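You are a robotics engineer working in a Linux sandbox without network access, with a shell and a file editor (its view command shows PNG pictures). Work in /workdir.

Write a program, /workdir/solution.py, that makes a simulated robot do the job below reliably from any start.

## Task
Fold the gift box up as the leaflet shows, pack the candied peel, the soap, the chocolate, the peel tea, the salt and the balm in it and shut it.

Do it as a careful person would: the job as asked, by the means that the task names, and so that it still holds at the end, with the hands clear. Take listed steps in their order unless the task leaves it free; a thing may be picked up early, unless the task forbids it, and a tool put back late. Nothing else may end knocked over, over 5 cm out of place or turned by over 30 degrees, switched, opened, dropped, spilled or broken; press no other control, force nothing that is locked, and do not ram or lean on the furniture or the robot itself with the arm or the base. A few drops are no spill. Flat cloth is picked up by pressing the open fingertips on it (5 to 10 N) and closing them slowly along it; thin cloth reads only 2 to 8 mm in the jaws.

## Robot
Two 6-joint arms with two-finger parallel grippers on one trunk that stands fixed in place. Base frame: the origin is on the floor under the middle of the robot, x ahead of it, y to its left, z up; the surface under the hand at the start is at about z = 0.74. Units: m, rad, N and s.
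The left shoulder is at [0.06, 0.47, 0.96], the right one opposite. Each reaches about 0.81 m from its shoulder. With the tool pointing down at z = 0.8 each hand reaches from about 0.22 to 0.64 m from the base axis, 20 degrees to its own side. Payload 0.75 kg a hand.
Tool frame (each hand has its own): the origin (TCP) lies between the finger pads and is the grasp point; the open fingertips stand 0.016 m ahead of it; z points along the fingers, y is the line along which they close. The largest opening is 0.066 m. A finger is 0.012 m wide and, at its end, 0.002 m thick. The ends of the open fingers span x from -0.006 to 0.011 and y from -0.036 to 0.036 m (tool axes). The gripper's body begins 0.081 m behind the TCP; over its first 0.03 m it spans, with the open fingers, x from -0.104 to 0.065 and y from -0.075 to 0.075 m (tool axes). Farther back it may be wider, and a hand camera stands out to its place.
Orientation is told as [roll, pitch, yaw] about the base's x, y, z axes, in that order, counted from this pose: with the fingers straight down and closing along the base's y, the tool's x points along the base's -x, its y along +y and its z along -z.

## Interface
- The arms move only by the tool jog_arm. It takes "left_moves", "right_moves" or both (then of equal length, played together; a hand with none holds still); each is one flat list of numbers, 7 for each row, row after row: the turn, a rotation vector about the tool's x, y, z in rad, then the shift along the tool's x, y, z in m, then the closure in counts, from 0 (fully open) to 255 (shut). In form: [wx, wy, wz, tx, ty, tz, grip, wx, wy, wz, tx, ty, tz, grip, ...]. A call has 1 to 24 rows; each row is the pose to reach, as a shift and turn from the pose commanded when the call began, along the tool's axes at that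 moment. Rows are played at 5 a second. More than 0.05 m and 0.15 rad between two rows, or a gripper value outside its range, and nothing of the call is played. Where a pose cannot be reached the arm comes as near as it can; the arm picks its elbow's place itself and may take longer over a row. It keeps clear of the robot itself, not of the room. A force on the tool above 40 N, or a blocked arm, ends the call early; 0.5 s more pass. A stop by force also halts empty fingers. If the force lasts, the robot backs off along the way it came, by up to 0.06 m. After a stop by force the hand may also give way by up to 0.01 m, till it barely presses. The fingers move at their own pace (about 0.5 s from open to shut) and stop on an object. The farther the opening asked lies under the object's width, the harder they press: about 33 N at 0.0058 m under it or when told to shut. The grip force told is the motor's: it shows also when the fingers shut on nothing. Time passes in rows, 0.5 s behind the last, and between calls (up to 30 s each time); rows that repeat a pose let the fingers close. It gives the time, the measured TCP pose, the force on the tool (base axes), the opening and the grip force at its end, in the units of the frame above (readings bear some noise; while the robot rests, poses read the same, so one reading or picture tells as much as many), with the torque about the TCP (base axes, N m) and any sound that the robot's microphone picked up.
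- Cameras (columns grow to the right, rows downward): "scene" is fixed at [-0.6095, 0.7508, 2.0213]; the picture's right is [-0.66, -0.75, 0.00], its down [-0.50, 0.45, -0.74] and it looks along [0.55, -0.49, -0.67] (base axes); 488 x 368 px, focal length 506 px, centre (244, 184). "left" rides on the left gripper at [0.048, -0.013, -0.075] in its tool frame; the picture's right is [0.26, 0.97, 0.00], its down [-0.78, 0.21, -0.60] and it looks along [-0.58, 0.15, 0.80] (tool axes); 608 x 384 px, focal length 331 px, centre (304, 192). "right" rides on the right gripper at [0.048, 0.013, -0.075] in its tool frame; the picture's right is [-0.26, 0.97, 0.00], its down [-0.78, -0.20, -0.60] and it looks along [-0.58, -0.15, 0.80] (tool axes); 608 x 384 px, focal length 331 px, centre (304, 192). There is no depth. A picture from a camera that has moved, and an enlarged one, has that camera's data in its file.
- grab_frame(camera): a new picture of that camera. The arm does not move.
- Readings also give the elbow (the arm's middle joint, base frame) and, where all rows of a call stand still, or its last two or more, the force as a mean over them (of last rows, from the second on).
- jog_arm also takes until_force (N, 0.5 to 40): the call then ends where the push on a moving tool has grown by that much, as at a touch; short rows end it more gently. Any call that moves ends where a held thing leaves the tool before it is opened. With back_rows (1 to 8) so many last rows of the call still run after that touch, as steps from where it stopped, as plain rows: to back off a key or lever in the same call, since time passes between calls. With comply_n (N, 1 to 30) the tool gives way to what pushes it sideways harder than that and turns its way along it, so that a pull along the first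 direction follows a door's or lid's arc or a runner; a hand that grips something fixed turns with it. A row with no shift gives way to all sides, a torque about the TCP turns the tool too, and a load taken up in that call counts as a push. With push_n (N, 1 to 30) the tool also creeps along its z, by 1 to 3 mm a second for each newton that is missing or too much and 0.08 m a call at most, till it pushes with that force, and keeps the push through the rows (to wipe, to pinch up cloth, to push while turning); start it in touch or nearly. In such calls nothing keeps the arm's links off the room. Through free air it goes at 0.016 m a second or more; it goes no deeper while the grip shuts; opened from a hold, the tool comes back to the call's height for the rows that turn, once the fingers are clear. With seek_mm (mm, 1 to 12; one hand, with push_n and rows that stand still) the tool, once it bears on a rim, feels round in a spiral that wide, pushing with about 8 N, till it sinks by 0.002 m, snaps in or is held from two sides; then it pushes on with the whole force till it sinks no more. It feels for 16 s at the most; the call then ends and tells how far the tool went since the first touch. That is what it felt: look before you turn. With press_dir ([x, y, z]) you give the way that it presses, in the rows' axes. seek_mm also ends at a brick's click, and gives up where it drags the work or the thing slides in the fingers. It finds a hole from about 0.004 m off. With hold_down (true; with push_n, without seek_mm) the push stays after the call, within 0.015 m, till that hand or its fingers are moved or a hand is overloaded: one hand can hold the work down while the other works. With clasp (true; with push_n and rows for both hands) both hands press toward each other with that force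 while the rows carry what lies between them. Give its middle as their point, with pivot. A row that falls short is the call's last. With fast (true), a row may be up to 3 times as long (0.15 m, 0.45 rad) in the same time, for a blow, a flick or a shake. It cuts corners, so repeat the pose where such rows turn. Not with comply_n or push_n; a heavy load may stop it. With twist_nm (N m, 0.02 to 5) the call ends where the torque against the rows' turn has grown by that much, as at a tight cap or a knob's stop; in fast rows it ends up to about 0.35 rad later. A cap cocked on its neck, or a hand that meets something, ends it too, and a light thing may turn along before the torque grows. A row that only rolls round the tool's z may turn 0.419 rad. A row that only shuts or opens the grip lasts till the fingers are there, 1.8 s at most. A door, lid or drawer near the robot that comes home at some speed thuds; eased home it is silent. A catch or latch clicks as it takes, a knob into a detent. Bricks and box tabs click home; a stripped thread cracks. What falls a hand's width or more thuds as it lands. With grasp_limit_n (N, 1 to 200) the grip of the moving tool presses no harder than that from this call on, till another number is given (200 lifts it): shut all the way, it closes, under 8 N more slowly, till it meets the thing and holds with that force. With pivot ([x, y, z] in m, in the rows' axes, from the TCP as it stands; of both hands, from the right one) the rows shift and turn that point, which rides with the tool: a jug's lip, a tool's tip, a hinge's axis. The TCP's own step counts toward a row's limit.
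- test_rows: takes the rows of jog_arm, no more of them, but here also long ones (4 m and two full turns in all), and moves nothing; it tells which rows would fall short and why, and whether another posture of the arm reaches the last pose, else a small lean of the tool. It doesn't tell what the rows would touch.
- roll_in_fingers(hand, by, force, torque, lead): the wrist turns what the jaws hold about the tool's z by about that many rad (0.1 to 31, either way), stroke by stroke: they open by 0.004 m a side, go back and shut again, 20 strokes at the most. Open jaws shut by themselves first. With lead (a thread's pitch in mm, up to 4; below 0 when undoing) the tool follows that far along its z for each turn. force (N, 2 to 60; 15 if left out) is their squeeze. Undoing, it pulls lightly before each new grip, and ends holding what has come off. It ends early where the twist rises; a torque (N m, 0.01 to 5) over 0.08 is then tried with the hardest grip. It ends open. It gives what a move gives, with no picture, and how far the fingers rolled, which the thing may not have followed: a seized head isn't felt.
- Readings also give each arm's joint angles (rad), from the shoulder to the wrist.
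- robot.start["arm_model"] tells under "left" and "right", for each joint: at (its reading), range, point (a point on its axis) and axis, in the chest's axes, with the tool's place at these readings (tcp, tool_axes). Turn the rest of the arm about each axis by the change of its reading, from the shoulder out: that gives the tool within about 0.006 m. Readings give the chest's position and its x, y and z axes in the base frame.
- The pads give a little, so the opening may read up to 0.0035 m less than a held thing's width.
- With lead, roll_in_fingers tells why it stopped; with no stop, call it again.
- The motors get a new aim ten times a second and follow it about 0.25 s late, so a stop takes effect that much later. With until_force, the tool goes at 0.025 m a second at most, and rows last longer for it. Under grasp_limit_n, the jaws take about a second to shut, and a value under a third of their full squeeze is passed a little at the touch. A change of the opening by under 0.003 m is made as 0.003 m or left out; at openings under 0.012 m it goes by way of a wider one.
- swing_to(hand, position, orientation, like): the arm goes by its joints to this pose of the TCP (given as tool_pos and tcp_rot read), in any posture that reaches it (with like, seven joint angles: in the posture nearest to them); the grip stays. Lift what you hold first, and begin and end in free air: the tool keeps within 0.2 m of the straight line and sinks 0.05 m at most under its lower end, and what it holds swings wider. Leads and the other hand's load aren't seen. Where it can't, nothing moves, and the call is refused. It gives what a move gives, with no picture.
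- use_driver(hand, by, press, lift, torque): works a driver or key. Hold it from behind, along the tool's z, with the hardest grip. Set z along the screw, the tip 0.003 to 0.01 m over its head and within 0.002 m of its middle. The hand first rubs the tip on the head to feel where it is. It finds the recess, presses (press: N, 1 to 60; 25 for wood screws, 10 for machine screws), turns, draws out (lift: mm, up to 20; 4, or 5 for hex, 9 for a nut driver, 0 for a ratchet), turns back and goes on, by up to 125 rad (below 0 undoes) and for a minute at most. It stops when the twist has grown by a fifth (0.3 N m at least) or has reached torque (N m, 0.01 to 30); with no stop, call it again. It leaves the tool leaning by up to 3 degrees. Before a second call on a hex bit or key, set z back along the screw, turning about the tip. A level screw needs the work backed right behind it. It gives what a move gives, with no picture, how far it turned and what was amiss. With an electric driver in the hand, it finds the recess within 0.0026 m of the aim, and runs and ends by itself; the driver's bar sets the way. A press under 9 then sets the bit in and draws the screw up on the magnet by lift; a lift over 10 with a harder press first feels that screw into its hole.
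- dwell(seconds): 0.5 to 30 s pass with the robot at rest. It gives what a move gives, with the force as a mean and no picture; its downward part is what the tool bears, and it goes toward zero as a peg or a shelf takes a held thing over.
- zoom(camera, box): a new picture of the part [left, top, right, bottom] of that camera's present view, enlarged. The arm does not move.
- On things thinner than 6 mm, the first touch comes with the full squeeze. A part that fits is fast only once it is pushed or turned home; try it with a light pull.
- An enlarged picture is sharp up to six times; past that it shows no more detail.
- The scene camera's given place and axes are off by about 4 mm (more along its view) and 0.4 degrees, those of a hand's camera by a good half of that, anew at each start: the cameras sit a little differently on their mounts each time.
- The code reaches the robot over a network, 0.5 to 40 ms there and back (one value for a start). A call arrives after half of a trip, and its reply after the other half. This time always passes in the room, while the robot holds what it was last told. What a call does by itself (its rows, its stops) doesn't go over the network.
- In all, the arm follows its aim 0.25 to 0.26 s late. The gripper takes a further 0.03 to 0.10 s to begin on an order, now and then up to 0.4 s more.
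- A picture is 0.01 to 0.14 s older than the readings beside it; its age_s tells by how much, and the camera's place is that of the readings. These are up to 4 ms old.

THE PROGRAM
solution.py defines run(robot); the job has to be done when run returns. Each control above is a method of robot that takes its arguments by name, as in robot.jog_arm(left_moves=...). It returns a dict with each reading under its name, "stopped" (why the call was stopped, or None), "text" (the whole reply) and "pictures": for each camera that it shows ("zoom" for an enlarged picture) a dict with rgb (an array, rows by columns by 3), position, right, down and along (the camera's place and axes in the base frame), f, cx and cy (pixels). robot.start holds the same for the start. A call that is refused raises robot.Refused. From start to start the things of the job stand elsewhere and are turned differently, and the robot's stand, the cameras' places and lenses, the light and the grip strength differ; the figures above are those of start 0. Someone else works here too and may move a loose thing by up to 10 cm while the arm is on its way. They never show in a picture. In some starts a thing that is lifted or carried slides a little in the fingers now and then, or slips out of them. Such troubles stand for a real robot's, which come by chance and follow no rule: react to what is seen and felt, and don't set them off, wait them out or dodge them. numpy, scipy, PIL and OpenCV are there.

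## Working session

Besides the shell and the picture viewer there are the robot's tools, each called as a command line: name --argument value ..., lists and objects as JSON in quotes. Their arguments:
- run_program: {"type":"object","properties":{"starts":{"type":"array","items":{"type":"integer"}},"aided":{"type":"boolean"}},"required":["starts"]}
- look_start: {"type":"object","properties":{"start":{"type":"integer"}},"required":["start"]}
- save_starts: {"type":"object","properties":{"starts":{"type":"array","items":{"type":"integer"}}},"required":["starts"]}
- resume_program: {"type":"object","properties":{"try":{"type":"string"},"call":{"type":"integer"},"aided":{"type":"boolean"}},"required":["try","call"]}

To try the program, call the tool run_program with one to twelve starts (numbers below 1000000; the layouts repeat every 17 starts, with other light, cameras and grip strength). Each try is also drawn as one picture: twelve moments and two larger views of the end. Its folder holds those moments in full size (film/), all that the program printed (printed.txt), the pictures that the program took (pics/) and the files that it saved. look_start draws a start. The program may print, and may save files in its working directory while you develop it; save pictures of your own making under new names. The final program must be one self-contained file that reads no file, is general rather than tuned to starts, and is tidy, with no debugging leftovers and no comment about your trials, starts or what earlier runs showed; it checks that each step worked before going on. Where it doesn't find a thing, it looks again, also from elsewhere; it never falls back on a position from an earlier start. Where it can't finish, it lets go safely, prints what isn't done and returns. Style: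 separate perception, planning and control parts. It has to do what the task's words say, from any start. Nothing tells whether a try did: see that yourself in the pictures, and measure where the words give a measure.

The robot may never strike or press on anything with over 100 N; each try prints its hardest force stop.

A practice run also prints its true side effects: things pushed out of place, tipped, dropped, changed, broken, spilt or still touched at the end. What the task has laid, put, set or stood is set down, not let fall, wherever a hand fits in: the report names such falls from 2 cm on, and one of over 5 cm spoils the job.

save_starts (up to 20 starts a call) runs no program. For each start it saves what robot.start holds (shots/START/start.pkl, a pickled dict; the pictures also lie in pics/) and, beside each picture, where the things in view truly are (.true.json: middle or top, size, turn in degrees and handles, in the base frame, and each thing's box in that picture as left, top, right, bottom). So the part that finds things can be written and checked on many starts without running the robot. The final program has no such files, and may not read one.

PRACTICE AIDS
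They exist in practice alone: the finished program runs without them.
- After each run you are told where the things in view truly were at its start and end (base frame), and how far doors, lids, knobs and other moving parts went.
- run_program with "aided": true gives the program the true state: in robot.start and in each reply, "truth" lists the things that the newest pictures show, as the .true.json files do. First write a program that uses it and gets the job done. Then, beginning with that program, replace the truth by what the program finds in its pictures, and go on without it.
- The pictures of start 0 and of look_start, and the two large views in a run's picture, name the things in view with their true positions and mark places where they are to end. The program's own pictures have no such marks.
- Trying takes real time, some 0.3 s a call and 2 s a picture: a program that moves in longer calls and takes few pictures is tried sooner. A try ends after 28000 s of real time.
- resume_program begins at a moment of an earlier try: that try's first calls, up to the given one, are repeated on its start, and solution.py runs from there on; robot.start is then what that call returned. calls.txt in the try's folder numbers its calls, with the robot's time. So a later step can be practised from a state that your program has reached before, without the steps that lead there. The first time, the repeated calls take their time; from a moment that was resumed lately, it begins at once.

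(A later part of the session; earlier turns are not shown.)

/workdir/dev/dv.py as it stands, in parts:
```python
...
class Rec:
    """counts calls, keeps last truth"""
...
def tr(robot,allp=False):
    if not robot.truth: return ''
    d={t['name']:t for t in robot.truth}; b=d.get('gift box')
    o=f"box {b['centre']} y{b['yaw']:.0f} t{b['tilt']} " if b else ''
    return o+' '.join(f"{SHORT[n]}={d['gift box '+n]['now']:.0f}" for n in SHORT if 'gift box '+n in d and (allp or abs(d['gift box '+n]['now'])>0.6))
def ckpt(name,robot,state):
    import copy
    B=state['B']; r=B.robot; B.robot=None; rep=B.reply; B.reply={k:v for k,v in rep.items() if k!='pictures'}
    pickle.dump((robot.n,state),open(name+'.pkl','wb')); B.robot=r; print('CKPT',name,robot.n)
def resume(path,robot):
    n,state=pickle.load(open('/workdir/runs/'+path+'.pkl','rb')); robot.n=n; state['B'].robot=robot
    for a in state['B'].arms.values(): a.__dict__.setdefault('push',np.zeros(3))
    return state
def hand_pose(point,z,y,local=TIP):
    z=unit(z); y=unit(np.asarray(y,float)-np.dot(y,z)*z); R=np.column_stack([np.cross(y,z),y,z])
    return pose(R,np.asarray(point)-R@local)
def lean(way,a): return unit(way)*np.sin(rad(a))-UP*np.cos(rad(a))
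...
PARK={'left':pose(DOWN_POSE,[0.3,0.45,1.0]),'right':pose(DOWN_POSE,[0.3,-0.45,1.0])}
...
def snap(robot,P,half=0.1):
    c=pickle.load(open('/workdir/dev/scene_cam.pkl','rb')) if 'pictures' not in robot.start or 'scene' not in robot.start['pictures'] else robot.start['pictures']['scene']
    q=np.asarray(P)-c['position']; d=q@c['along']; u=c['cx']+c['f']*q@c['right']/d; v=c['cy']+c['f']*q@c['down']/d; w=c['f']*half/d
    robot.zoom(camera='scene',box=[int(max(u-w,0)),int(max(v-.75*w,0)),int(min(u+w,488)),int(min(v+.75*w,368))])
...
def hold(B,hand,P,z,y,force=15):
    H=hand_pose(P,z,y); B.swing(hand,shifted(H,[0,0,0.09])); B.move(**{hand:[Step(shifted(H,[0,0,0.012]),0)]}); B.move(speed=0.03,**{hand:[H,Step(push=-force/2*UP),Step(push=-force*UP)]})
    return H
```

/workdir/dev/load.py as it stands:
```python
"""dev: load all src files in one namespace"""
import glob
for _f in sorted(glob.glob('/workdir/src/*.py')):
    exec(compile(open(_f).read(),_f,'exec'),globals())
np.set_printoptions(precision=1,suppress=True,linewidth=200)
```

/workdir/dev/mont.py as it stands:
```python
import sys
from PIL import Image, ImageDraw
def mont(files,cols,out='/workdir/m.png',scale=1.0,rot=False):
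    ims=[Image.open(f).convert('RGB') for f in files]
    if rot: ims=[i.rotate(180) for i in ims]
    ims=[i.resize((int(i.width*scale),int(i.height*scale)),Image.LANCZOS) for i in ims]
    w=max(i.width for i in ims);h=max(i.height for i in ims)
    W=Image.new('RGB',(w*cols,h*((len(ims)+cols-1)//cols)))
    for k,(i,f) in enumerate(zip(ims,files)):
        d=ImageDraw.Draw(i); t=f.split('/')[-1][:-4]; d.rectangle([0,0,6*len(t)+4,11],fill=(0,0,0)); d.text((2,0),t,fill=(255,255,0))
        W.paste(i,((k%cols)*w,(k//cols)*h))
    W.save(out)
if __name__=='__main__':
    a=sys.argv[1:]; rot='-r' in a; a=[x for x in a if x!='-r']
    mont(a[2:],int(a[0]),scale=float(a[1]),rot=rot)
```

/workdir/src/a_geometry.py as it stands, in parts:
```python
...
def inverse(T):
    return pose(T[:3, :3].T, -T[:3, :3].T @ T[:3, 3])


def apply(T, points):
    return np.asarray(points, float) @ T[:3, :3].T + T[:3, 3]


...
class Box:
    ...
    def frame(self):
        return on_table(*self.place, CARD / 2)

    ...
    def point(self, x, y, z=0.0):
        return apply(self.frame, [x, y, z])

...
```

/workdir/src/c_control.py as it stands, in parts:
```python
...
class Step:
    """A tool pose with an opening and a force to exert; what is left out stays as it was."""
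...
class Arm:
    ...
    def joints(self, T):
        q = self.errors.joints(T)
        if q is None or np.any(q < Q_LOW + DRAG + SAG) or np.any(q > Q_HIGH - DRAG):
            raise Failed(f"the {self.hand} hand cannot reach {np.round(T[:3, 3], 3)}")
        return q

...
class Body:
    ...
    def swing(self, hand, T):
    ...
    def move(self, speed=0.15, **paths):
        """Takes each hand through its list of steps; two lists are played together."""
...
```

```bash
cd /workdir && cat src/b_perception.py
```

```text
# ======================================================================
# Perception
# ======================================================================

def camera_pose(picture):
    u, _, v = np.linalg.svd(np.column_stack([picture["right"], picture["down"], picture["along"]]))
    return pose(u @ v, picture["position"])


def sample(image, uv):
    grid = uv.reshape(-1, 1, 2) if uv.ndim == 2 else uv
    grid = grid.astype(np.float32)
    return cv2.remap(image, grid[..., 0], grid[..., 1], cv2.INTER_LINEAR).reshape(uv.shape[:-1] + image.shape[2:])


def in_front(points, near=0.01):
    """The part of a polygon (camera frame) that lies before the camera."""
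    kept = []
    for a, b in zip(points, np.roll(points, -1, 0)):
        if a[2] >= near:
            kept.append(a)
        if (a[2] >= near) != (b[2] >= near):
            kept.append(a + (b - a) * (near - a[2]) / (b[2] - a[2]))
    return np.array(kept)


class View:
    """A picture from a hand's camera, with the arm's state at that time."""

    def __init__(self, picture, hand, told_mount, width, errors):
        self.rgb, self.f = picture["rgb"], picture["f"]
        self.centre = vec(picture["cx"] - 0.5, picture["cy"] - 0.5)
        self.shape = self.rgb.shape[:2]
        self.hand, self.told_mount, self.width = hand, told_mount, width
        self.read = camera_pose(picture) @ inverse(told_mount)
        self.q = joints_for(hand, self.read)
        self.camera = self.camera_by(errors)
        soft = cv2.GaussianBlur(self.rgb.astype(np.float32), (0, 0), 0.7)
        self.warmth = soft[..., 0] - soft[..., 2]
        tint = np.log(soft[..., 0] + 12) - np.log(soft[..., 2] + 12)
        self.tint = tint
        self.hidden = np.zeros(self.shape, np.float32)
        for hull in finger_hulls(width):
            self.hide(apply(inverse(errors.mount(told_mount)), hull), 8 if errors.values.any() else 20)

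    def camera_by(self, errors):
        return errors.tool(self.q, self.read) @ errors.mount(self.told_mount)

    def pixels(self, Q):
        """Pixels of points given in the camera's frame."""
        return self.centre + self.f * Q[..., :2] / np.maximum(Q[..., 2:], 1e-3)

    def project(self, P):
        return self.pixels(apply(inverse(self.camera), P))

    def on_plane(self, uv, z):
        rays = np.concatenate([(uv - self.centre) / self.f, np.ones(uv.shape[:-1] + (1,))], -1) @ self.camera[:3, :3].T
        return self.camera[:3, 3] + rays * ((z - self.camera[2, 3]) / np.minimum(rays[..., 2:], -1e-3))

    def hide(self, Q, margin, near=0.006):
        """Marks what the convex body with the corners Q (camera frame) covers."""
        front, back = Q[Q[:, 2] >= near], Q[Q[:, 2] < near]
        if len(front) == 0:
            return
        if len(back):
            t = (near - front[:, None, 2]) / (back[None, :, 2] - front[:, None, 2])
            front = np.vstack([front, (front[:, None] + t[..., None] * (back[None] - front[:, None])).reshape(-1, 3)])
        hull = cv2.convexHull(np.clip(self.pixels(front), -2e4, 2e4).astype(np.int32))
        cv2.fillConvexPoly(self.hidden, hull, 1.0)
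        cv2.polylines(self.hidden, [hull], True, 1.0, 2 * margin)

    def card_edges(self, uv, outward, reach, hidden=None):
        """How far along `outward` the card ends, near each pixel uv, and where such an end was found."""
        k = 3
        steps = np.arange(-reach - k, reach + k + 1.0)
        line = uv[:, None] + steps[None, :, None] * outward[:, None]
        warmth, tint = sample(self.warmth, line), sample(self.tint, line)
        lost = sample(1 - (self.hidden if hidden is None else hidden), line) < 0.99

        def at(offset):
            return slice(k + offset, len(steps) - k + offset)

        drop = warmth[:, at(-1)] - warmth[:, at(1)] + 0.5 * (warmth[:, at(-2)] - warmth[:, at(2)])
        fits = (tint[:, at(-3)] > 0.2) & (tint[:, at(-3)] - tint[:, at(3)] > 0.15) & ~lost[:, at(-3)] & ~lost[:, at(3)]
        score = np.where(fits, drop, 0) * np.exp(-0.5 * (steps[at(0)] / (0.9 * reach)) ** 2)
        i, j = np.arange(len(uv)), np.clip(score.argmax(1), 1, score.shape[1] - 2)
        a, b, c = drop[i, j - 1], drop[i, j], drop[i, j + 1]
        offset = steps[at(0)][j] + np.clip(0.5 * (a - c) / np.minimum(a - 2 * b + c, -1e-3), -1, 1)
        visible = ~lost[:, len(steps) // 2]
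        return offset, (score[i, j] > 8) & visible, visible


def _rim_points(step=0.004):
    rows = []
    for index, name in enumerate(NAMES):
        for a, b in zip(OUTLINES[name], np.roll(OUTLINES[name], -1, 0)):
            n = int(np.linalg.norm(b - a) / step)
            rows += [[index, *(a + (k + 0.5) / n * (b - a)), *unit(b - a)] for k in range(n)]
    rows = np.array(rows)
    return rows[:, 0].astype(int), rows[:, 1:4], rows[:, 4:]


def _carried_by(name):
    return [] if name is None else [name] + _carried_by(PANELS[name][0])


RIM_PANEL, RIM_POINT, RIM_WAY = _rim_points()
MOVES = np.array([[crease in _carried_by(name) for crease in NAMES] for name in NAMES])


def box_mask(view, box, camera=None):
    to_camera = inverse(view.camera if camera is None else camera)
    mask = np.zeros(view.shape, np.uint8)
    for name, frame in box.frames().items():
        Q = in_front(apply(to_camera @ frame, OUTLINES[name]))
        if len(Q) > 2:
            cv2.fillPoly(mask, [np.round(np.clip(view.pixels(Q), -3e4, 3e4) * 16).astype(np.int32)], 1, 8, 4)
    return mask.astype(np.float32)


def silhouette(view, box, camera):
    """Points on the box's outline as seen: their panels, places (camera frame) and outward ways (picture)."""
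    frames = box.frames()
    T = np.array([inverse(camera) @ frames[name] for name in NAMES])[RIM_PANEL]
    Q = np.einsum("nij,nj->ni", T[:, :3, :3], RIM_POINT) + T[:, :3, 3]
    uv = view.pixels(Q)
    along = view.pixels(Q + 1e-3 * np.einsum("nij,nj->ni", T[:, :3, :3], RIM_WAY)) - uv
    outward = along[:, ::-1] * [1, -1] / (np.linalg.norm(along, axis=1, keepdims=True) + 1e-9)
    mask = box_mask(view, box, camera)
    step = sample(mask, uv - 3 * outward) - sample(mask, uv + 3 * outward)
    outward *= np.sign(step)[:, None]
    keep = ((abs(step) > 0.8) & (Q[:, 2] > 0.03) & (sample(mask, uv + 6 * outward) < 0.2)
            & np.all((uv > 5) & (uv < vec(*view.shape[::-1]) - 6), axis=1))
    face = T[:, :3, 2]
    Q = Q + face * np.sign(((view.pixels(Q + 1e-3 * face) - uv) * outward).sum(1))[:, None] * CARD / 2
    return RIM_PANEL[keep], Q[keep], outward[keep]


def pixel_rates(view, Q, outward):
    """Pixels moved outward for each metre that the points Q move (camera frame)."""
    return np.column_stack([outward, -(outward * Q[:, :2]).sum(1) / Q[:, 2]]) * view.f / Q[:, 2:]


def robust_step(J, offsets, prior, pull, reach):
    """Least squares that lets go of strays; gives the step, its information and the residuals."""
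    x = np.zeros(J.shape[1])
    for scale in (1.0, 0.5, 0.25, 0.25, 0.25, 0.25):
        weight = 1 / (1 + ((offsets - J @ x) / (scale * reach)) ** 2) / (reach / 3) ** 2
        information = (J * weight[:, None]).T @ J
        x = np.linalg.solve(information + prior, (J * weight[:, None]).T @ offsets + prior @ pull)
    return x, information, offsets - J @ x


def fit_camera(view, box, camera, reaches=(40, 40, 30, 20, 14, 10, 6, 4, 3, 3)):
    """The camera's pose by the box's outline, its information, and the share of the outline that agrees."""
    prior = np.diag([1 / 0.02 ** 2] * 3 + [1 / 0.004 ** 2] * 3)
    for reach in reaches:
        _, Q, outward = silhouette(view, box, camera)
        if len(Q) < 20:
            return None
        offsets, found, visible = view.card_edges(view.pixels(Q), outward, reach)
        if found.sum() < 20:
            return None
        rates = pixel_rates(view, Q[found], outward[found])
        J = -np.hstack([np.cross(Q[found], rates), rates])
        x, information, rest = robust_step(J, offsets[found], prior, np.zeros(6), reach)
        camera = camera @ twist(x)
    return camera, information, (abs(rest) < 1).sum() / max(visible.sum(), 60)


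def search_blank(view):
    """Likely places of the flat blank, by matching its shape with the card seen on the table."""
    cell, low = 0.006, vec(-0.15, -0.55)
    grid = low + cell * np.stack(np.mgrid[:190, :200], -1)
    Q = apply(inverse(view.camera), np.concatenate([grid, np.full(grid.shape[:2] + (1,), TABLE)], -1))
    uv = view.pixels(Q)
    seen = sample(1 - view.hidden, uv) * (Q[..., 2] > 0.02)
    evidence = (np.where(sample(view.tint, uv) > 0.25, 1.0, -1.0) * seen).astype(np.float32)
    half, found = 60, []
    for yaw in np.arange(-np.pi, np.pi, rad(6)):
        shape = np.zeros((2 * half + 1,) * 2, np.float32)
        for name in NAMES:
            corners = (OUTLINES[name] @ turn([0, 0, yaw]).T)[:, 1::-1] / cell + half
            cv2.fillPoly(shape, [np.round(corners * 16).astype(np.int32)], 1.0, 8, 4)
        score = cv2.matchTemplate(evidence, shape, cv2.TM_CCORR)
        at = np.unravel_index(score.argmax(), score.shape)
        found.append((score.max(), [*(low + cell * (np.array(at) + half)), yaw]))
    return [place for _, place in sorted(found, key=lambda item: -item[0])[:8]]


def finger_edges():
    """Points and ways along the fingers' outline as their own camera sees it, and a point within."""
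    y, rows = OPEN / 2, []
    lines = (((0.0008, y, 0.016), (0.0074, y, 0.016), 8),
             ((-0.0014, y + 0.0002, 0.014), (-0.0149, y + 0.0038, -0.024), 16),
             ((0.0095, y + 0.0041, 0.013), (0.0152, y + 0.015, -0.014), 16))
    for side in (vec(1, 1, 1), vec(1, -1, 1)):
        for a, b, n in lines:
            a, b = side * a, side * b
            rows += [[a + t * (b - a), unit(b - a), side * (0.002, y + 0.004, -0.002)] for t in np.linspace(0, 1, n)]
    return np.moveaxis(np.array(rows), 1, 0)


def find_fingertips(views):
    """Where the middle between the open fingertips lies in the camera's frame, from views over the card."""
    to_camera = inverse(views[0].told_mount)
    points, ways, within = finger_edges()
    shift, nothing = np.zeros(3), np.zeros(views[0].shape, np.float32)
    for reach in (30, 30, 18, 10, 5, 3, 3):
        Q = apply(to_camera, points) + shift
        uv = views[0].pixels(Q)
        along = views[0].pixels(Q + 1e-3 * ways @ to_camera[:3, :3].T) - uv
        inward = along[:, ::-1] * [1, -1] / np.linalg.norm(along, axis=1, keepdims=True)
        inward *= np.sign(((views[0].pixels(apply(to_camera, within) + shift) - uv) * inward).sum(1))[:, None]
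        seen = [view.card_edges(uv, inward, reach, nothing) for view in views]
        J = np.vstack([pixel_rates(views[0], Q, inward)[found] for _, found, _ in seen])
        offsets = np.concatenate([offsets[found] for offsets, found, _ in seen])
        x, information, _ = robust_step(J, offsets, np.eye(3) / 0.003 ** 2, -shift, reach)
        shift += x
    return apply(to_camera, TIP) + shift, information


def whitener(information, noise):
    """Weights for a measurement with that information and some further, independent noise."""
    n = len(information)
    covariance = np.linalg.inv(information + 1e-3 * np.eye(n)) + np.diag(np.square(noise))
    return np.linalg.cholesky(np.linalg.inv(covariance)).T


def calibrate(sightings, fingertips, places):
    """The errors of both arms and the blank's places that best explain all sightings.

    A sighting is (view, number of the blank's place, camera pose in the blank's frame, information).
    """
    n = len(ArmErrors.SPREAD)
    weights = [whitener(information / 4, [0.0015] * 3 + [0.0004] * 3) for *_, information in sightings]
    tip_weights = {hand: whitener(information / 4, [0.0002] * 3) for hand, (_, information) in fingertips.items()}
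    mounts = {view.hand: view.told_mount for view, *_ in sightings}

    def unpack(x):
        return {hand: ArmErrors(hand, x[k * n:(k + 1) * n]) for k, hand in enumerate(HANDS)}, x[2 * n:].reshape(-1, 3)

    def misfit(x):
        errors, places = unpack(x)
        rows = [x[:2 * n] / np.tile(ArmErrors.SPREAD, 2)]
        for hand, (tip, _) in fingertips.items():
            rows.append(tip_weights[hand] @ (apply(inverse(errors[hand].mount(mounts[hand])), TIP) - tip))
        for (view, number, camera, _), weight in zip(sightings, weights):
            seen = Box(places[number]).frame @ camera
            rows.append(weight @ twist_of(inverse(seen) @ view.camera_by(errors[view.hand])))
        return np.concatenate(rows)

    x = np.r_[np.zeros(2 * n), np.ravel(places)]
    x = least_squares(misfit, x, x_scale=0.01, max_nfev=15).x
    x = least_squares(misfit, x, x_scale=0.01, loss="soft_l1", f_scale=2.0, max_nfev=15).x
    rest = np.sqrt((misfit(x)[-6 * len(sightings):].reshape(-1, 6) ** 2).mean(1))
    return (*unpack(x), rest)
```

```bash
cd /workdir && ls runs runs/010_start11/pics && python3 dev/mont.py 3 0.7 runs/010_start11/pics/*.png && cat shots/11/pics/000_scene.true.json | head -c 5000
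```

```text
runs:
002_start1
003_start7
004_start7
005_start7
006_start0
006_start3
007_start0
008_start11
009_start11
010_start11

runs/010_start11/pics:
054_right.json
054_right.png
056_right.json
056_right.png
061_zoom.json
061_zoom.png
066_zoom.json
066_zoom.png
069_zoom.json
069_zoom.png
073_zoom.json
073_zoom.png
{"time_s": 0.0, "things": [{"name": "gift box", "centre": [0.399, 0.06, 0.741], "size": [0.193, 0.163, 0.003], "yaw": 14.0, "tilt": 0, "foot_top_z": [0.74, 0.743], "box": [152, 99, 251, 179]}, {"name": "candied peel", "centre": [0.353, -0.23, 0.749], "size": [0.052, 0.042, 0.018], "yaw": -71.0, "tilt": 0, "foot_top_z": [0.74, 0.758], "box": [284, 197, 314, 224]}, {"name": "gift box inside", "top": [0.398, 0.061, 0.743], "size": [0.166, 0.126], "yaw": 14.0}, {"name": "soap", "centre": [0.479, -0.242, 0.749], "size": [0.052, 0.04, 0.018], "yaw": -123.0, "tilt": 0, "foot_top_z": [0.74, 0.758], "box": [320, 160, 349, 187]}, {"name": "chocolate", "centre": [0.572, -0.156, 0.748], "size": [0.052, 0.042, 0.017], "yaw": -77.0, "tilt": 0, "foot_top_z": [0.74, 0.757], "box": [308, 118, 336, 141]}, {"name": "peel tea", "centre": [0.299, -0.372, 0.749], "size": [0.046, 0.046, 0.018], "yaw": -97.0, "tilt": 0, "foot_top_z": [0.74, 0.758], "box": [334, 254, 360, 280]}, {"name": "salt", "centre": [0.419, -0.365, 0.749], "size": [0.046, 0.046, 0.018], "yaw": -114.0, "tilt": 0, "foot_top_z": [0.74, 0.758], "box": [361, 209, 382, 233]}, {"name": "balm", "centre": [0.607, -0.331, 0.748], "size": [0.044, 0.044, 0.017], "yaw": -76.0, "tilt": 0, "foot_top_z": [0.74, 0.757], "box": [387, 145, 408, 163]}, {"name": "gift box left side", "centre": [0.278, 0.029, 0.741], "moves": "turns", "axis": [-0.25, 0.97, 0.0], "pivot": [0.305, 0.036, 0.741], "now": 0.0, "shut_open": [90.0, 0.0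], "box": [142, 157, 218, 198]}, {"name": "gift box left front ear", "centre": [0.305, -0.075, 0.741], "handles": [[0.321, -0.094, 0.741]], "moves": "turns", "axis": [-0.97, -0.25, 0.0], "pivot": [0.297, -0.047, 0.741], "now": -0.0, "shut_open": [90.0, 0.0], "box": [208, 179, 243, 203]}, {"name": "gift box left back ear", "centre": [0.252, 0.133, 0.741], "handles": [[0.257, 0.158, 0.741]], "moves": "turns", "axis": [0.97, 0.25, 0.0], "pivot": [0.259, 0.105, 0.741], "now": 0.0, "shut_open": [90.0, 0.0], "box": [121, 150, 153, 175]}, {"name": "gift box front wall", "centre": [0.426, -0.046, 0.741], "moves": "turns", "axis": [-0.97, -0.25, 0.0], "pivot": [0.419, -0.019, 0.741], "now": -0.0, "shut_open": [90.0, 0.0], "box": [219, 117, 273, 187]}, {"name": "gift box wall top", "centre": [0.433, -0.076, 0.741], "moves": "turns", "axis": [-0.97, -0.25, 0.0], "pivot": [0.432, -0.073, 0.741], "now": -0.0, "shut_open": [90.0, 0.0], "box": [243, 124, 275, 186]}, {"name": "gift box back wall", "centre": [0.372, 0.166, 0.741], "moves": "turns", "axis": [0.97, 0.25, 0.0], "pivot": [0.379, 0.139, 0.741], "now": -0.0, "shut_open": [90.0, 0.0], "box": [130, 93, 189, 157]}, {"name": "gift box inner wall", "centre": [0.441, -0.106, 0.741], "handles": [[0.445, -0.124, 0.741]], "moves": "turns", "axis": [-0.97, -0.25, 0.0], "pivot": [0.434, -0.079, 0.741], "now": -0.0, "shut_open": [90.0, 0.0], "box": [246, 125, 296, 193]}, {"name": "gift box left lid wing", "centre": [0.236, 0.242, 0.741], "handles": [[0.215, 0.25, 0.741]], "moves": "turns", "axis": [-0.25, 0.97, 0.0], "pivot": [0.257, 0.244, 0.741], "now": 0.0, "shut_open": [90.0, 0.0], "box": [74, 130, 129, 156]}]}
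```

View /workdir/m.png

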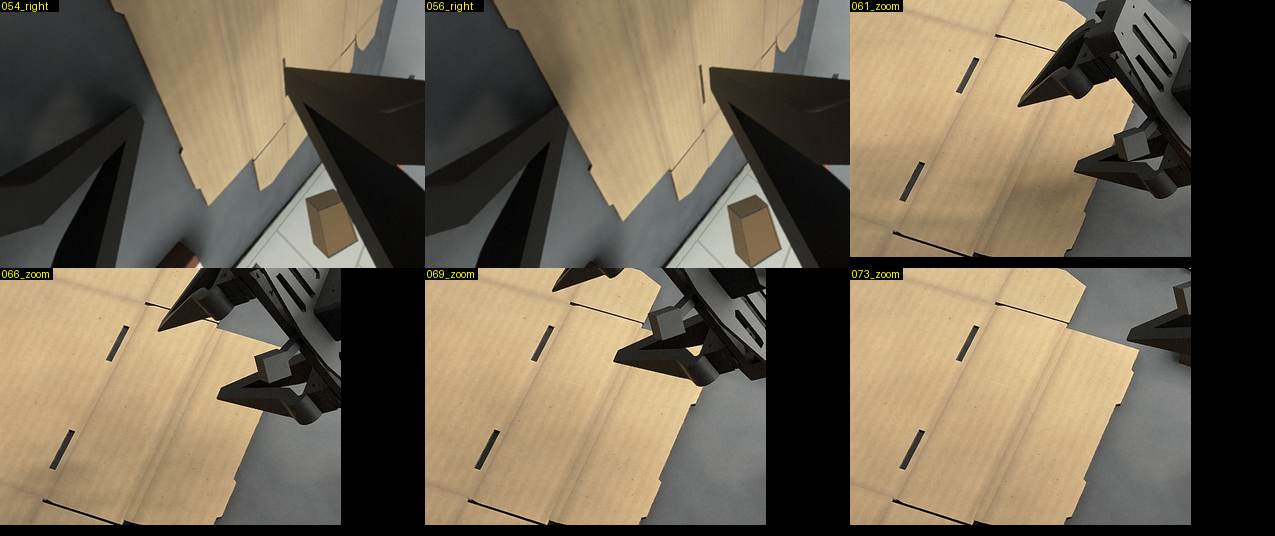

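```bash
cd /workdir && cat > solution.py <<'EOF'
import sys; sys.path.insert(0,'/workdir/dev')
from dv import *
def run(robot):
    robot=Rec(robot); S=resume('008_start11/cal',robot); B,box=S['B'],S['box']
    L,R=B.arms['left'],B.arms['right']
    hold(B,'left',box.point(0.0,0.05,0.0013),lean([0.0,-1,0],30),[1,0,0])
    z=lean(box.way(1,0),10)
    def at(x,h):
        return hand_pose(box.point(x,-0.02,h),z,box.way(1,0),TIP+[0,-OPEN/2,0])
    print(R.joints(at(-0.16,0)))
    B.swing('right',at(-0.16,0.08)); B.move(right=[at(-0.16,0.015)]); B.move(speed=0.03,right=[Step(at(-0.159,-0.0013),push=-2*UP)])
    def st(tag):
        P=apply(inverse(box.frame),apply(R.tool,TIP+[0,-OPEN/2,0]))*1000
        print(tag,P,R.force@box.frame[:3,:3],tr(robot))
    st('down'); robot.grab_frame(camera='right')
    B.move(speed=0.02,right=[Step(at(-0.151,-0.0013),push=-1*UP+box.way(4,0))]); st('push'); snap(robot,box.point(-0.12,-0.02,0.02),0.1)
    r=0.0547
    for a in (5,10,15,20,25):
        c,s=np.cos(rad(a)),np.sin(rad(a))
        B.move(speed=0.03,right=[Step(at(-0.0965-r*c,r*s-0.0013),push=box.way(4*c,0,-2*s))]); st(a)
    snap(robot,box.point(-0.12,-0.02,0.02),0.1)
    B.move(speed=0.03,right=[Step(push=0),at(-0.165,0.022)]); st('off'); robot.dwell(seconds=2); st('off')
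    snap(robot,box.point(-0.12,-0.02,0.02),0.1)
    ckpt('a',robot,S)
EOF
```

```text
(no output)
```

resume_program --try "008_start11" --call 36 --aided true

```text
start 11: the program ran to its end; ended at 61 s after 18 calls; force stops 0; side effects: gift box is still touched; picture: runs/011_start11/film.png
truly, at the start (base frame, m): gift box middle [0.399, 0.06, 0.741], turned 14.0 degrees; candied peel middle [0.353, -0.23, 0.749], turned -71.0 degrees; gift box inside top [0.398, 0.061, 0.743], turned 14.0 degrees; soap middle [0.479, -0.242, 0.749], turned -123.0 degrees; chocolate middle [0.572, -0.156, 0.748], turned -77.0 degrees; peel tea middle [0.299, -0.372, 0.749], turned -97.0 degrees; salt middle [0.419, -0.365, 0.749], turned -114.0 degrees; balm middle [0.607, -0.331, 0.748], turned -76.0 degrees; gift box left side middle [0.278, 0.029, 0.741], turned to 0.0 degrees (shut 90.0, open 0.0); gift box left front ear middle [0.305, -0.075, 0.741], turned to -0.0 degrees (shut 90.0, open 0.0); gift box left back ear middle [0.252, 0.133, 0.741], turned to 0.0 degrees (shut 90.0, open 0.0); gift box front wall middle [0.426, -0.046, 0.741], turned to -0.0 degrees (shut 90.0, open 0.0); gift box wall top middle [0.433, -0.076, 0.741], turned to -0.0 degrees (shut 90.0, open 0.0); gift box back wall middle [0.372, 0.166, 0.741], turned to -0.0 degrees (shut 90.0, open 0.0); gift box inner wall middle [0.441, -0.106, 0.741], turned to -0.0 degrees (shut 90.0, open 0.0); gift box left lid wing middle [0.236, 0.242, 0.741], turned to 0.0 degrees (shut 90.0, open 0.0)
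truly, at the end (base frame, m): gift box middle [0.401, 0.059, 0.741], turned 15.0 degrees; candied peel middle [0.353, -0.23, 0.749], turned -71.0 degrees; soap middle [0.479, -0.242, 0.749], turned -123.0 degrees; chocolate middle [0.572, -0.156, 0.748], turned -77.0 degrees; peel tea middle [0.299, -0.372, 0.749], turned -97.0 degrees; salt middle [0.419, -0.365, 0.749], turned -114.0 degrees; balm middle [0.607, -0.331, 0.748], turned -76.0 degrees; gift box left side middle [0.281, 0.027, 0.742], turned to 0.0 degrees (shut 90.0, open 0.0); gift box back wall middle [0.373, 0.165, 0.741], turned to 0.0 degrees (shut 90.0, open 0.0); gift box left front ear middle [0.309, -0.077, 0.742], turned to 0.0 degrees (shut 90.0, open 0.0); gift box left back ear middle [0.254, 0.131, 0.742], turned to 0.0 degrees (shut 90.0, open 0.0); gift box right back ear middle [0.494, 0.195, 0.742], turned to 0.0 degrees (shut 90.0, open 0.0); gift box right side middle [0.521, 0.091, 0.742], turned to 0.0 degrees (shut 90.0, open 0.0); gift box lid middle [0.346, 0.265, 0.742], turned to -0.0 degrees (shut 90.0, open 0.0); gift box front wall middle [0.43, -0.046, 0.742], turned to 0.0 degrees (shut 90.0, open 0.0); gift box wall top middle [0.438, -0.076, 0.742], turned to 0.0 degrees (shut 90.0, open 0.0)
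truly, parts that move: gift box left side turns from 90 (shut) to 0 (open) degrees: 0 at the start, 0 to 9.5 on the way, 0 at the end; gift box left front ear turns from 90 (shut) to 0 (open) degrees: -0 at the start, -0 to -0 on the way, 0 at the end; gift box left back ear turns from 90 (shut) to 0 (open) degrees: 0 at the start, 0 to 0 on the way, 0 at the end; gift box front wall turns from 90 (shut) to 0 (open) degrees: -0 at the start, -0 to -0 on the way, 0 at the end; gift box wall top turns from 90 (shut) to 0 (open) degrees: -0 at the start, -0 to -0 on the way, 0 at the end; gift box back wall turns from 90 (shut) to 0 (open) degrees: -0 at the start, -0 to -0 on the way, 0 at the end; gift box inner wall turns from 90 (shut) to 0 (open) degrees: -0 at the start, -0 to -0 on the way, 0 at the end; gift box left lid wing turns from 90 (shut) to 0 (open) degrees: 0 at the start, 0 to 0 on the way, 0 at the end
[ 1.2  0.8  1.4 -0.2  0.9  2.6]
down [-160.7  -19.8   -1.9] [-3.8 -4.6  9.4] box [0.399, 0.059, 0.741] y14 t0 
push [-150.2  -22.4   -1.9] [-13.   -8.7   6.7] box [0.4, 0.059, 0.741] y15 t0 
5 [-150.1  -22.4   -1.8] [-4.7  3.6 -6.1] box [0.4, 0.059, 0.741] y15 t0 
10 [-149.7  -22.6    2. ] [-3.4  3.  -6.6] box [0.4, 0.059, 0.741] y15 t0 LS=4
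15 [-148.9  -23.3    5.1] [-4.4  1.9 -6.1] box [0.401, 0.059, 0.741] y15 t0 LS=7
20 [-148.2  -23.7    7.7] [-5.7  0.7 -7.6] box [0.401, 0.059, 0.741] y15 t0 LS=10
25 [-129.1  -30.4   19.8] [ 0.9  0.3 -5. ] box [0.401, 0.059, 0.741] y15 t0 
off [-166.4  -22.4   18.5] [ 6.8  7.6 -3.8] box [0.401, 0.059, 0.741] y15 t0 
off [-166.4  -22.4   18.5] [ 6.8  7.6 -3.8] box [0.401, 0.059, 0.741] y15 t0 
CKPT a 54
```

```bash
cd /workdir
cat > solution.py <<'EOF'
import sys; sys.path.insert(0,'/workdir/dev')
from dv import *
def run(robot):
    robot=Rec(robot); S=resume('008_start11/cal',robot); B,box=S['B'],S['box']
    L,R=B.arms['left'],B.arms['right']
    B.swing('left',PARK['left'])
    def at(a,w,h=0.0013,x=-0.0925):
        z=lean(box.way(-1,0),a)
        return hand_pose(box.point(x,-0.02,h),z,box.way(1,0),TIP+[0,w/2,0])
    def st(tag):
        P=[apply(inverse(box.frame),apply(R.tool,TIP+[0,s*R.width/2,0]))*1000 for s in (1,-1)]
        print(tag,*P,R.width,B.reply['right_gripper_force'],R.force@box.frame[:3,:3],tr(robot))
    B.swing('right',at(-2.3,OPEN,0.08)); B.move(right=[at(-2.3,OPEN,0.015)]); B.move(speed=0.03,right=[at(-2.3,OPEN),Step(push=-10*UP),Step(push=-20*UP)])
    st('down'); robot.grab_frame(camera='right')
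    robot.jog_arm(right_moves=[0,0,0,0,0,0,0],grasp_limit_n=12)
    B.move(speed=0.02,right=[Step(at(-2.3,0.058),0.05)]); B.move(speed=0.02,right=[Step(width=0.045)]*3); st('pinch'); snap(robot,box.point(-0.12,-0.02,0.02),0.1)
    for a in (3,8,15,22,30,38):
        B.move(speed=0.03,right=[Step(at(a,0.058))]); st(a)
    snap(robot,box.point(-0.12,-0.02,0.02),0.1)
    B.move(speed=0.03,right=[Step(at(38,OPEN),OPEN)]); st('off'); robot.dwell(seconds=2); st('off')
    snap(robot,box.point(-0.12,-0.02,0.02),0.1)
    ckpt('a',robot,S)
EOF
```

```text
(no output)
```

resume_program --try "008_start11" --call 36 --aided true

```text
start 11: the program crashed; ended at 61 s after 13 calls; force stops 0; side effects: gift box is still touched; gift box left side is still touched; picture: runs/012_start11/film.png
truly, at the start (base frame, m): gift box middle [0.399, 0.06, 0.741], turned 14.0 degrees; candied peel middle [0.353, -0.23, 0.749], turned -71.0 degrees; gift box inside top [0.398, 0.061, 0.743], turned 14.0 degrees; soap middle [0.479, -0.242, 0.749], turned -123.0 degrees; chocolate middle [0.572, -0.156, 0.748], turned -77.0 degrees; peel tea middle [0.299, -0.372, 0.749], turned -97.0 degrees; salt middle [0.419, -0.365, 0.749], turned -114.0 degrees; balm middle [0.607, -0.331, 0.748], turned -76.0 degrees; gift box left side middle [0.278, 0.029, 0.741], turned to 0.0 degrees (shut 90.0, open 0.0); gift box left front ear middle [0.305, -0.075, 0.741], turned to -0.0 degrees (shut 90.0, open 0.0); gift box left back ear middle [0.252, 0.133, 0.741], turned to 0.0 degrees (shut 90.0, open 0.0); gift box front wall middle [0.426, -0.046, 0.741], turned to -0.0 degrees (shut 90.0, open 0.0); gift box wall top middle [0.433, -0.076, 0.741], turned to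 -0.0 degrees (shut 90.0, open 0.0); gift box back wall middle [0.372, 0.166, 0.741], turned to -0.0 degrees (shut 90.0, open 0.0); gift box inner wall middle [0.441, -0.106, 0.741], turned to -0.0 degrees (shut 90.0, open 0.0); gift box left lid wing middle [0.236, 0.242, 0.741], turned to 0.0 degrees (shut 90.0, open 0.0)
truly, at the end (base frame, m): gift box middle [0.4, 0.063, 0.741], turned 15.0 degrees; candied peel middle [0.353, -0.23, 0.749], turned -71.0 degrees; soap middle [0.479, -0.242, 0.749], turned -123.0 degrees; chocolate middle [0.572, -0.156, 0.748], turned -77.0 degrees; peel tea middle [0.299, -0.372, 0.749], turned -97.0 degrees; salt middle [0.419, -0.365, 0.749], turned -114.0 degrees; balm middle [0.607, -0.331, 0.748], turned -76.0 degrees; gift box left side middle [0.282, 0.031, 0.752], turned to 22.8 degrees (shut 90.0, open 0.0); gift box left front ear middle [0.31, -0.072, 0.752], turned to 0.0 degrees (shut 90.0, open 0.0); gift box left back ear middle [0.254, 0.135, 0.752], turned to 0.0 degrees (shut 90.0, open 0.0); gift box front wall middle [0.428, -0.043, 0.742], turned to 0.1 degrees (shut 90.0, open 0.0); gift box wall top middle [0.436, -0.072, 0.742], turned to -0.0 degrees (shut 90.0, open 0.0); gift box back wall middle [0.372, 0.168, 0.742], turned to 0.0 degrees (shut 90.0, open 0.0); gift box inner wall middle [0.444, -0.102, 0.742], turned to -0.0 degrees (shut 90.0, open 0.0); gift box right side middle [0.52, 0.095, 0.742], turned to 0.0 degrees (shut 90.0, open 0.0); gift box left lid wing middle [0.235, 0.243, 0.742], turned to 0.0 degrees (shut 90.0, open 0.0)
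truly, parts that move: gift box left side turns from 90 (shut) to 0 (open) degrees: 0 at the start, 0 to 22.8 on the way, 22.8 at the end; gift box left front ear turns from 90 (shut) to 0 (open) degrees: -0 at the start, -0 to -0 on the way, 0 at the end; gift box left back ear turns from 90 (shut) to 0 (open) degrees: 0 at the start, 0 to 0 on the way, 0 at the end; gift box front wall turns from 90 (shut) to 0 (open) degrees: -0 at the start, -0 to 0.1 on the way, 0.1 at the end; gift box wall top turns from 90 (shut) to 0 (open) degrees: -0 at the start, -0 to -0 on the way, -0 at the end; gift box back wall turns from 90 (shut) to 0 (open) degrees: -0 at the start, -0 to -0 on the way, 0 at the end; gift box inner wall turns from 90 (shut) to 0 (open) degrees: -0 at the start, -0 to -0 on the way, -0 at the end; gift box left lid wing turns from 90 (shut) to 0 (open) degrees: 0 at the start, 0 to 0 on the way, 0 at the end
down [-93.6 -22.1   0.7] [-159.3  -22.1   -2. ] 0.0657 0.1 [-6.1 -6.1 23.8] box [0.399, 0.06, 0.741] y14 t0 
pinch [-94.3 -22.    0.5] [-151.5  -22.    -1.6] 0.0573 10.9 [-9.1 -9.  24.2] box [0.398, 0.06, 0.741] y14 t0 
3 [-94.6 -22.    0.7] [-151.6  -22.     3.6] 0.0571 10.5 [-9.5 -9.9 23.9] box [0.398, 0.06, 0.741] y14 t0 LS=6
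8 [-93.8 -21.5   1. ] [-150.5  -21.7    8.1] 0.0571 10.0 [-11.5 -10.8  24.5] box [0.398, 0.06, 0.741] y14 t0 LS=10
15 [-92.7 -21.1   0.8] [-147.9  -21.8   14. ] 0.0567 11.0 [-12.2 -10.1  25.4] box [0.399, 0.062, 0.741] y15 t0 LS=17
22 [-92.  -20.2   1.1] [-144.4  -21.    19.8] 0.0556 11.1 [-14.4  -9.5  26.2] box [0.4, 0.063, 0.741] y15 t0 LS=23
Traceback (most recent call last):
  File "solution.py", line 18, in run
    B.move(speed=0.03,right=[Step(at(a,0.058))]); st(a)
    ~~~~~~^^^^^^^^^^^^^^^^^^^^^^^^^^^^^^^^^^^^^^
  File "/workdir/src/c_control.py", line 127, in move
    plan[hand] += [(self.arms[hand].joints(step.tool), step) for step in steps]
                    ~~~~~~~~~~~~~~~~~~~~~~^^^^^^^^^^^
  File "/workdir/src/c_control.py", line 73, in joints
    raise Failed(f"the {self.hand} hand cannot reach {np.round(T[:3, 3], 3)}")
load.Failed: the right hand cannot reach [0.3 0.  0.8]
```

```bash
cd /workdir
cat > solution.py <<'EOF'
import sys; sys.path.insert(0,'/workdir/dev')
from dv import *
def run(robot):
    robot=Rec(robot); S=resume('008_start11/cal',robot); B,box=S['B'],S['box']
    L,R=B.arms['left'],B.arms['right']
    B.swing('left',PARK['left'])
    def at(a,w,h=0.0013,x=-0.0925):
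        z=lean(box.way(-1,0),a)
        return hand_pose(box.point(x,-0.02,h),z,box.way(-1,0),TIP+[0,-w/2,0])
    def st(tag):
        P=[apply(inverse(box.frame),apply(R.tool,TIP+[0,s*R.width/2,0]))*1000 for s in (-1,1)]
        print(tag,*P,R.width,R.force@box.frame[:3,:3],tr(robot))
    B.swing('right',at(-2.3,OPEN,0.08)); B.move(right=[at(-2.3,OPEN,0.015)]); B.move(speed=0.03,right=[at(-2.3,OPEN),Step(push=-10*UP),Step(push=-20*UP)])
    st('down'); robot.grab_frame(camera='right')
    robot.jog_arm(right_moves=[0,0,0,0,0,0,0],grasp_limit_n=12)
    B.move(speed=0.02,right=[Step(at(-2.3,0.058),0.05)]); B.move(speed=0.02,right=[Step(width=0.045)]*3); st('pinch')
    for a in (15,30,40):
        B.move(speed=0.03,right=[Step(at(a,0.056))]); st(a)
    snap(robot,box.point(-0.12,-0.02,0.02),0.1)
    ckpt('a',robot,S)
    B.move(speed=0.03,right=[Step(at(40,OPEN),OPEN)]); st('off'); robot.dwell(seconds=2); st('off')
    B.move(speed=0.03,right=[at(-2.3,OPEN)]); st('back')
    snap(robot,box.point(-0.12,-0.02,0.02),0.1)
    robot.dwell(seconds=10); st('later')
    ckpt('b',robot,S)
EOF
```

```text
(no output)
```

resume_program --try "008_start11" --call 36 --aided true

```text
start 11: the program crashed; ended at 58 s after 9 calls; force stops 0; side effects: gift box is still touched; gift box left side is still touched; picture: runs/013_start11/film.png
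truly, at the start (base frame, m): gift box middle [0.399, 0.06, 0.741], turned 14.0 degrees; candied peel middle [0.353, -0.23, 0.749], turned -71.0 degrees; gift box inside top [0.398, 0.061, 0.743], turned 14.0 degrees; soap middle [0.479, -0.242, 0.749], turned -123.0 degrees; chocolate middle [0.572, -0.156, 0.748], turned -77.0 degrees; peel tea middle [0.299, -0.372, 0.749], turned -97.0 degrees; salt middle [0.419, -0.365, 0.749], turned -114.0 degrees; balm middle [0.607, -0.331, 0.748], turned -76.0 degrees; gift box left side middle [0.278, 0.029, 0.741], turned to 0.0 degrees (shut 90.0, open 0.0); gift box left front ear middle [0.305, -0.075, 0.741], turned to -0.0 degrees (shut 90.0, open 0.0); gift box left back ear middle [0.252, 0.133, 0.741], turned to 0.0 degrees (shut 90.0, open 0.0); gift box front wall middle [0.426, -0.046, 0.741], turned to -0.0 degrees (shut 90.0, open 0.0); gift box wall top middle [0.433, -0.076, 0.741], turned to -0.0 degrees (shut 90.0, open 0.0); gift box back wall middle [0.372, 0.166, 0.741], turned to -0.0 degrees (shut 90.0, open 0.0); gift box inner wall middle [0.441, -0.106, 0.741], turned to -0.0 degrees (shut 90.0, open 0.0); gift box left lid wing middle [0.236, 0.242, 0.741], turned to 0.0 degrees (shut 90.0, open 0.0)
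truly, at the end (base frame, m): gift box middle [0.4, 0.063, 0.741], turned 15.0 degrees; candied peel middle [0.353, -0.23, 0.749], turned -71.0 degrees; soap middle [0.479, -0.242, 0.749], turned -123.0 degrees; chocolate middle [0.572, -0.156, 0.748], turned -77.0 degrees; peel tea middle [0.299, -0.372, 0.749], turned -97.0 degrees; salt middle [0.419, -0.365, 0.749], turned -114.0 degrees; balm middle [0.607, -0.331, 0.748], turned -76.0 degrees; gift box left side middle [0.281, 0.032, 0.749], turned to 15.9 degrees (shut 90.0, open 0.0); gift box left front ear middle [0.309, -0.072, 0.749], turned to 0.0 degrees (shut 90.0, open 0.0); gift box left back ear middle [0.254, 0.136, 0.749], turned to 0.0 degrees (shut 90.0, open 0.0); gift box front wall middle [0.428, -0.043, 0.742], turned to 0.1 degrees (shut 90.0, open 0.0); gift box wall top middle [0.436, -0.073, 0.742], turned to -0.0 degrees (shut 90.0, open 0.0); gift box back wall middle [0.372, 0.168, 0.742], turned to 0.0 degrees (shut 90.0, open 0.0); gift box inner wall middle [0.444, -0.102, 0.742], turned to -0.0 degrees (shut 90.0, open 0.0); gift box left lid wing middle [0.236, 0.244, 0.742], turned to 0.0 degrees (shut 90.0, open 0.0); gift box right side middle [0.52, 0.094, 0.742], turned to 0.0 degrees (shut 90.0, open 0.0)
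truly, parts that move: gift box left side turns from 90 (shut) to 0 (open) degrees: 0 at the start, 0 to 15.9 on the way, 15.9 at the end; gift box left front ear turns from 90 (shut) to 0 (open) degrees: -0 at the start, -0 to -0 on the way, 0 at the end; gift box left back ear turns from 90 (shut) to 0 (open) degrees: 0 at the start, 0 to 0 on the way, 0 at the end; gift box front wall turns from 90 (shut) to 0 (open) degrees: -0 at the start, -0 to 0.1 on the way, 0.1 at the end; gift box wall top turns from 90 (shut) to 0 (open) degrees: -0 at the start, -0 to -0 on the way, -0 at the end; gift box back wall turns from 90 (shut) to 0 (open) degrees: -0 at the start, -0 to -0 on the way, 0 at the end; gift box inner wall turns from 90 (shut) to 0 (open) degrees: -0 at the start, -0 to -0 on the way, -0 at the end; gift box left lid wing turns from 90 (shut) to 0 (open) degrees: 0 at the start, 0 to 0 on the way, 0 at the end
down [-94.7 -21.5   0.8] [-160.4  -21.7   -1.9] 0.0657 [-2.  -1.4 23.8] box [0.399, 0.06, 0.741] y14 t0 
pinch [-95.3 -21.3   0.5] [-151.6  -21.5   -1.7] 0.0563 [-6.5 -5.4 23.7] box [0.398, 0.06, 0.742] y14 t0 
15 [-93.7 -19.6   0.9] [-146.8  -20.3   13.7] 0.0546 [-12.2 -10.7  25.2] box [0.4, 0.063, 0.741] y15 t0 LS=16
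Traceback (most recent call last):
  File "solution.py", line 18, in run
    B.move(speed=0.03,right=[Step(at(a,0.056))]); st(a)
    ~~~~~~^^^^^^^^^^^^^^^^^^^^^^^^^^^^^^^^^^^^^^
  File "/workdir/src/c_control.py", line 127, in move
    plan[hand] += [(self.arms[hand].joints(step.tool), step) for step in steps]
                    ~~~~~~~~~~~~~~~~~~~~~~^^^^^^^^^^^
  File "/workdir/src/c_control.py", line 73, in joints
    raise Failed(f"the {self.hand} hand cannot reach {np.round(T[:3, 3], 3)}")
load.Failed: the right hand cannot reach [0.3 0.  0.8]
```

```bash
cd /workdir && cat > solution.py <<'EOF'
import sys; sys.path.insert(0,'/workdir/dev')
from dv import *
def run(robot):
    robot=Rec(robot); S=resume('008_start11/cal',robot); B,box=S['B'],S['box']
    L,R=B.arms['left'],B.arms['right']
    B.swing('right',PARK['right'])
    def at(a,w,h=0.0013,x=-0.0925):
        z=lean(box.way(-1,0),a)
        return hand_pose(box.point(x,0.02,h),z,box.way(-1,0),TIP+[0,-w/2,0])
    def st(tag):
        P=[apply(inverse(box.frame),apply(L.tool,TIP+[0,s*L.width/2,0]))*1000 for s in (-1,1)]
        print(tag,*P,L.width,L.force@box.frame[:3,:3],tr(robot))
    print(L.joints(at(0,OPEN)),L.joints(at(40,OPEN)))
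    B.swing('left',at(-2.3,OPEN,0.08)); B.move(left=[at(-2.3,OPEN,0.015)]); B.move(speed=0.03,left=[at(-2.3,OPEN),Step(push=-10*UP),Step(push=-20*UP)])
    st('down'); robot.grab_frame(camera='left')
    robot.jog_arm(left_moves=[0,0,0,0,0,0,0],grasp_limit_n=12)
    B.move(speed=0.02,left=[Step(at(-2.3,0.058),0.05)]); B.move(speed=0.02,left=[Step(width=0.045)]*3); st('pinch')
    for a in (15,30,40):
        B.move(speed=0.03,left=[Step(at(a,0.056))]); st(a)
    snap(robot,box.point(-0.12,-0.02,0.02),0.1)
    ckpt('a',robot,S)
    B.move(speed=0.03,left=[Step(at(40,OPEN),OPEN)]); st('off'); robot.dwell(seconds=2); st('off')
    B.move(speed=0.03,left=[at(-2.3,OPEN)]); st('back')
    snap(robot,box.point(-0.12,-0.02,0.02),0.1)
    robot.dwell(seconds=10); st('later')
    ckpt('b',robot,S)
EOF
python3 dev/mont.py 3 0.9 shots/{0,3,5,7,11,13}/pics/000_scene.png
```

```text
(no output)
```

resume_program --try "008_start11" --call 36 --aided true

```text
start 11: the program ran to its end; ended at 79 s after 17 calls; force stops 1, the hardest at 41 N; side effects: gift box left side is still touched; picture: runs/014_start11/film.png
truly, at the start (base frame, m): gift box middle [0.399, 0.06, 0.741], turned 14.0 degrees; candied peel middle [0.353, -0.23, 0.749], turned -71.0 degrees; gift box inside top [0.398, 0.061, 0.743], turned 14.0 degrees; soap middle [0.479, -0.242, 0.749], turned -123.0 degrees; chocolate middle [0.572, -0.156, 0.748], turned -77.0 degrees; peel tea middle [0.299, -0.372, 0.749], turned -97.0 degrees; salt middle [0.419, -0.365, 0.749], turned -114.0 degrees; balm middle [0.607, -0.331, 0.748], turned -76.0 degrees; gift box left side middle [0.278, 0.029, 0.741], turned to 0.0 degrees (shut 90.0, open 0.0); gift box left front ear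 middle [0.305, -0.075, 0.741], turned to -0.0 degrees (shut 90.0, open 0.0); gift box left back ear middle [0.252, 0.133, 0.741], turned to 0.0 degrees (shut 90.0, open 0.0); gift box front wall middle [0.426, -0.046, 0.741], turned to -0.0 degrees (shut 90.0, open 0.0); gift box wall top middle [0.433, -0.076, 0.741], turned to -0.0 degrees (shut 90.0, open 0.0); gift box back wall middle [0.372, 0.166, 0.741], turned to -0.0 degrees (shut 90.0, open 0.0); gift box inner wall middle [0.441, -0.106, 0.741], turned to -0.0 degrees (shut 90.0, open 0.0); gift box left lid wing middle [0.236, 0.242, 0.741], turned to 0.0 degrees (shut 90.0, open 0.0)
truly, at the end (base frame, m): gift box middle [0.397, 0.055, 0.742], turned 13.0 degrees; candied peel middle [0.353, -0.23, 0.749], turned -71.0 degrees; gift box inside top [0.397, 0.056, 0.743], turned 13.0 degrees; soap middle [0.479, -0.242, 0.749], turned -123.0 degrees; chocolate middle [0.572, -0.156, 0.748], turned -77.0 degrees; peel tea middle [0.299, -0.372, 0.749], turned -97.0 degrees; salt middle [0.419, -0.365, 0.749], turned -114.0 degrees; balm middle [0.607, -0.331, 0.748], turned -76.0 degrees; gift box left side middle [0.277, 0.027, 0.748], turned to 13.9 degrees (shut 90.0, open 0.0); gift box left back ear middle [0.253, 0.132, 0.748], turned to 0.0 degrees (shut 90.0, open 0.0); gift box left front ear middle [0.301, -0.078, 0.748], turned to 0.0 degrees (shut 90.0, open 0.0); gift box back wall middle [0.373, 0.161, 0.741], turned to -0.0 degrees (shut 90.0, open 0.0); gift box left lid wing middle [0.238, 0.241, 0.742], turned to 0.0 degrees (shut 90.0, open 0.0); gift box front wall middle [0.421, -0.052, 0.742], turned to 0.1 degrees (shut 90.0, open 0.0); gift box wall top middle [0.428, -0.082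, 0.742], turned to -0.0 degrees (shut 90.0, open 0.0); gift box lid middle [0.349, 0.263, 0.741], turned to 0.0 degrees (shut 90.0, open 0.0)
truly, parts that move: gift box left side turns from 90 (shut) to 0 (open) degrees: 0 at the start, 0 to 38.4 on the way, 13.9 at the end; gift box left front ear turns from 90 (shut) to 0 (open) degrees: -0 at the start, -0 to -0 on the way, 0 at the end; gift box left back ear turns from 90 (shut) to 0 (open) degrees: 0 at the start, 0 to 0 on the way, 0 at the end; gift box front wall turns from 90 (shut) to 0 (open) degrees: -0 at the start, -0 to 0.1 on the way, 0.1 at the end; gift box wall top turns from 90 (shut) to 0 (open) degrees: -0 at the start, -0 to -0 on the way, -0 at the end; gift box back wall turns from 90 (shut) to 0 (open) degrees: -0 at the start, -0 to 0.1 on the way, -0 at the end; gift box inner wall turns from 90 (shut) to 0 (open) degrees: -0 at the start, -0 to -0 on the way, -0 at the end; gift box left lid wing turns from 90 (shut) to 0 (open) degrees: 0 at the start, 0 to 0 on the way, 0 at the end
[ 1.1  0.7  1.6 -0.   0.9  2.9] [0.8 0.9 1.3 0.6 1.4 2.4]
down [-94.4  21.9  -1.1] [-160.3   21.9   -3.8] 0.0659 [-0.3 -2.1 21.3] box [0.399, 0.06, 0.741] y14 t0 
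pinch [-95.3  22.1  -0.9] [-151.4   22.3   -3.2] 0.0561 [-3.4  6.9 20.5] box [0.398, 0.059, 0.741] y14 t0 
15 [-95.5  21.8  -1. ] [-149.    22.4   12.3] 0.0552 [-6.7 10.7 22.7] box [0.398, 0.059, 0.741] y14 t0 LS=17
30 [-95.   20.6  -0.5] [-143.2   22.4   24.2] 0.0542 [-10.7  11.7  27.6] box [0.399, 0.058, 0.741] y13 t0 LS=30
40 [-95.9  20.4  -0. ] [-138.4   22.6   31. ] 0.0527 [-10.7  13.2  30.4] box [0.4, 0.058, 0.741] y13 t0 LS=38
CKPT a 48
  STOP 49 stopped in row 1 (left hand): the force on the tool passed its limit at 41 N (the readings are from after the stop); the commanded pose is now the measured one
off [-97.8  20.5   2.3] [-144.2   23.2   36.6] 0.0578 [-5.4  8.7  1.7] box [0.401, 0.058, 0.742] y13 t0 LS=14
off [-97.8  20.5   2.3] [-144.2   23.2   36.6] 0.0578 [-5.4  8.7  1.7] box [0.401, 0.058, 0.742] y13 t0 LS=14
back [-109.4   19.     1.7] [-175.3   20.     2.3] 0.0659 [ 2.2 -9.8 -3.3] box [0.397, 0.055, 0.741] y13 t0 LS=14
later [-109.4   19.     1.7] [-175.3   20.     2.3] 0.0659 [ 2.2 -9.8 -3.3] box [0.397, 0.055, 0.742] y13 t0 LS=14
CKPT b 53
```

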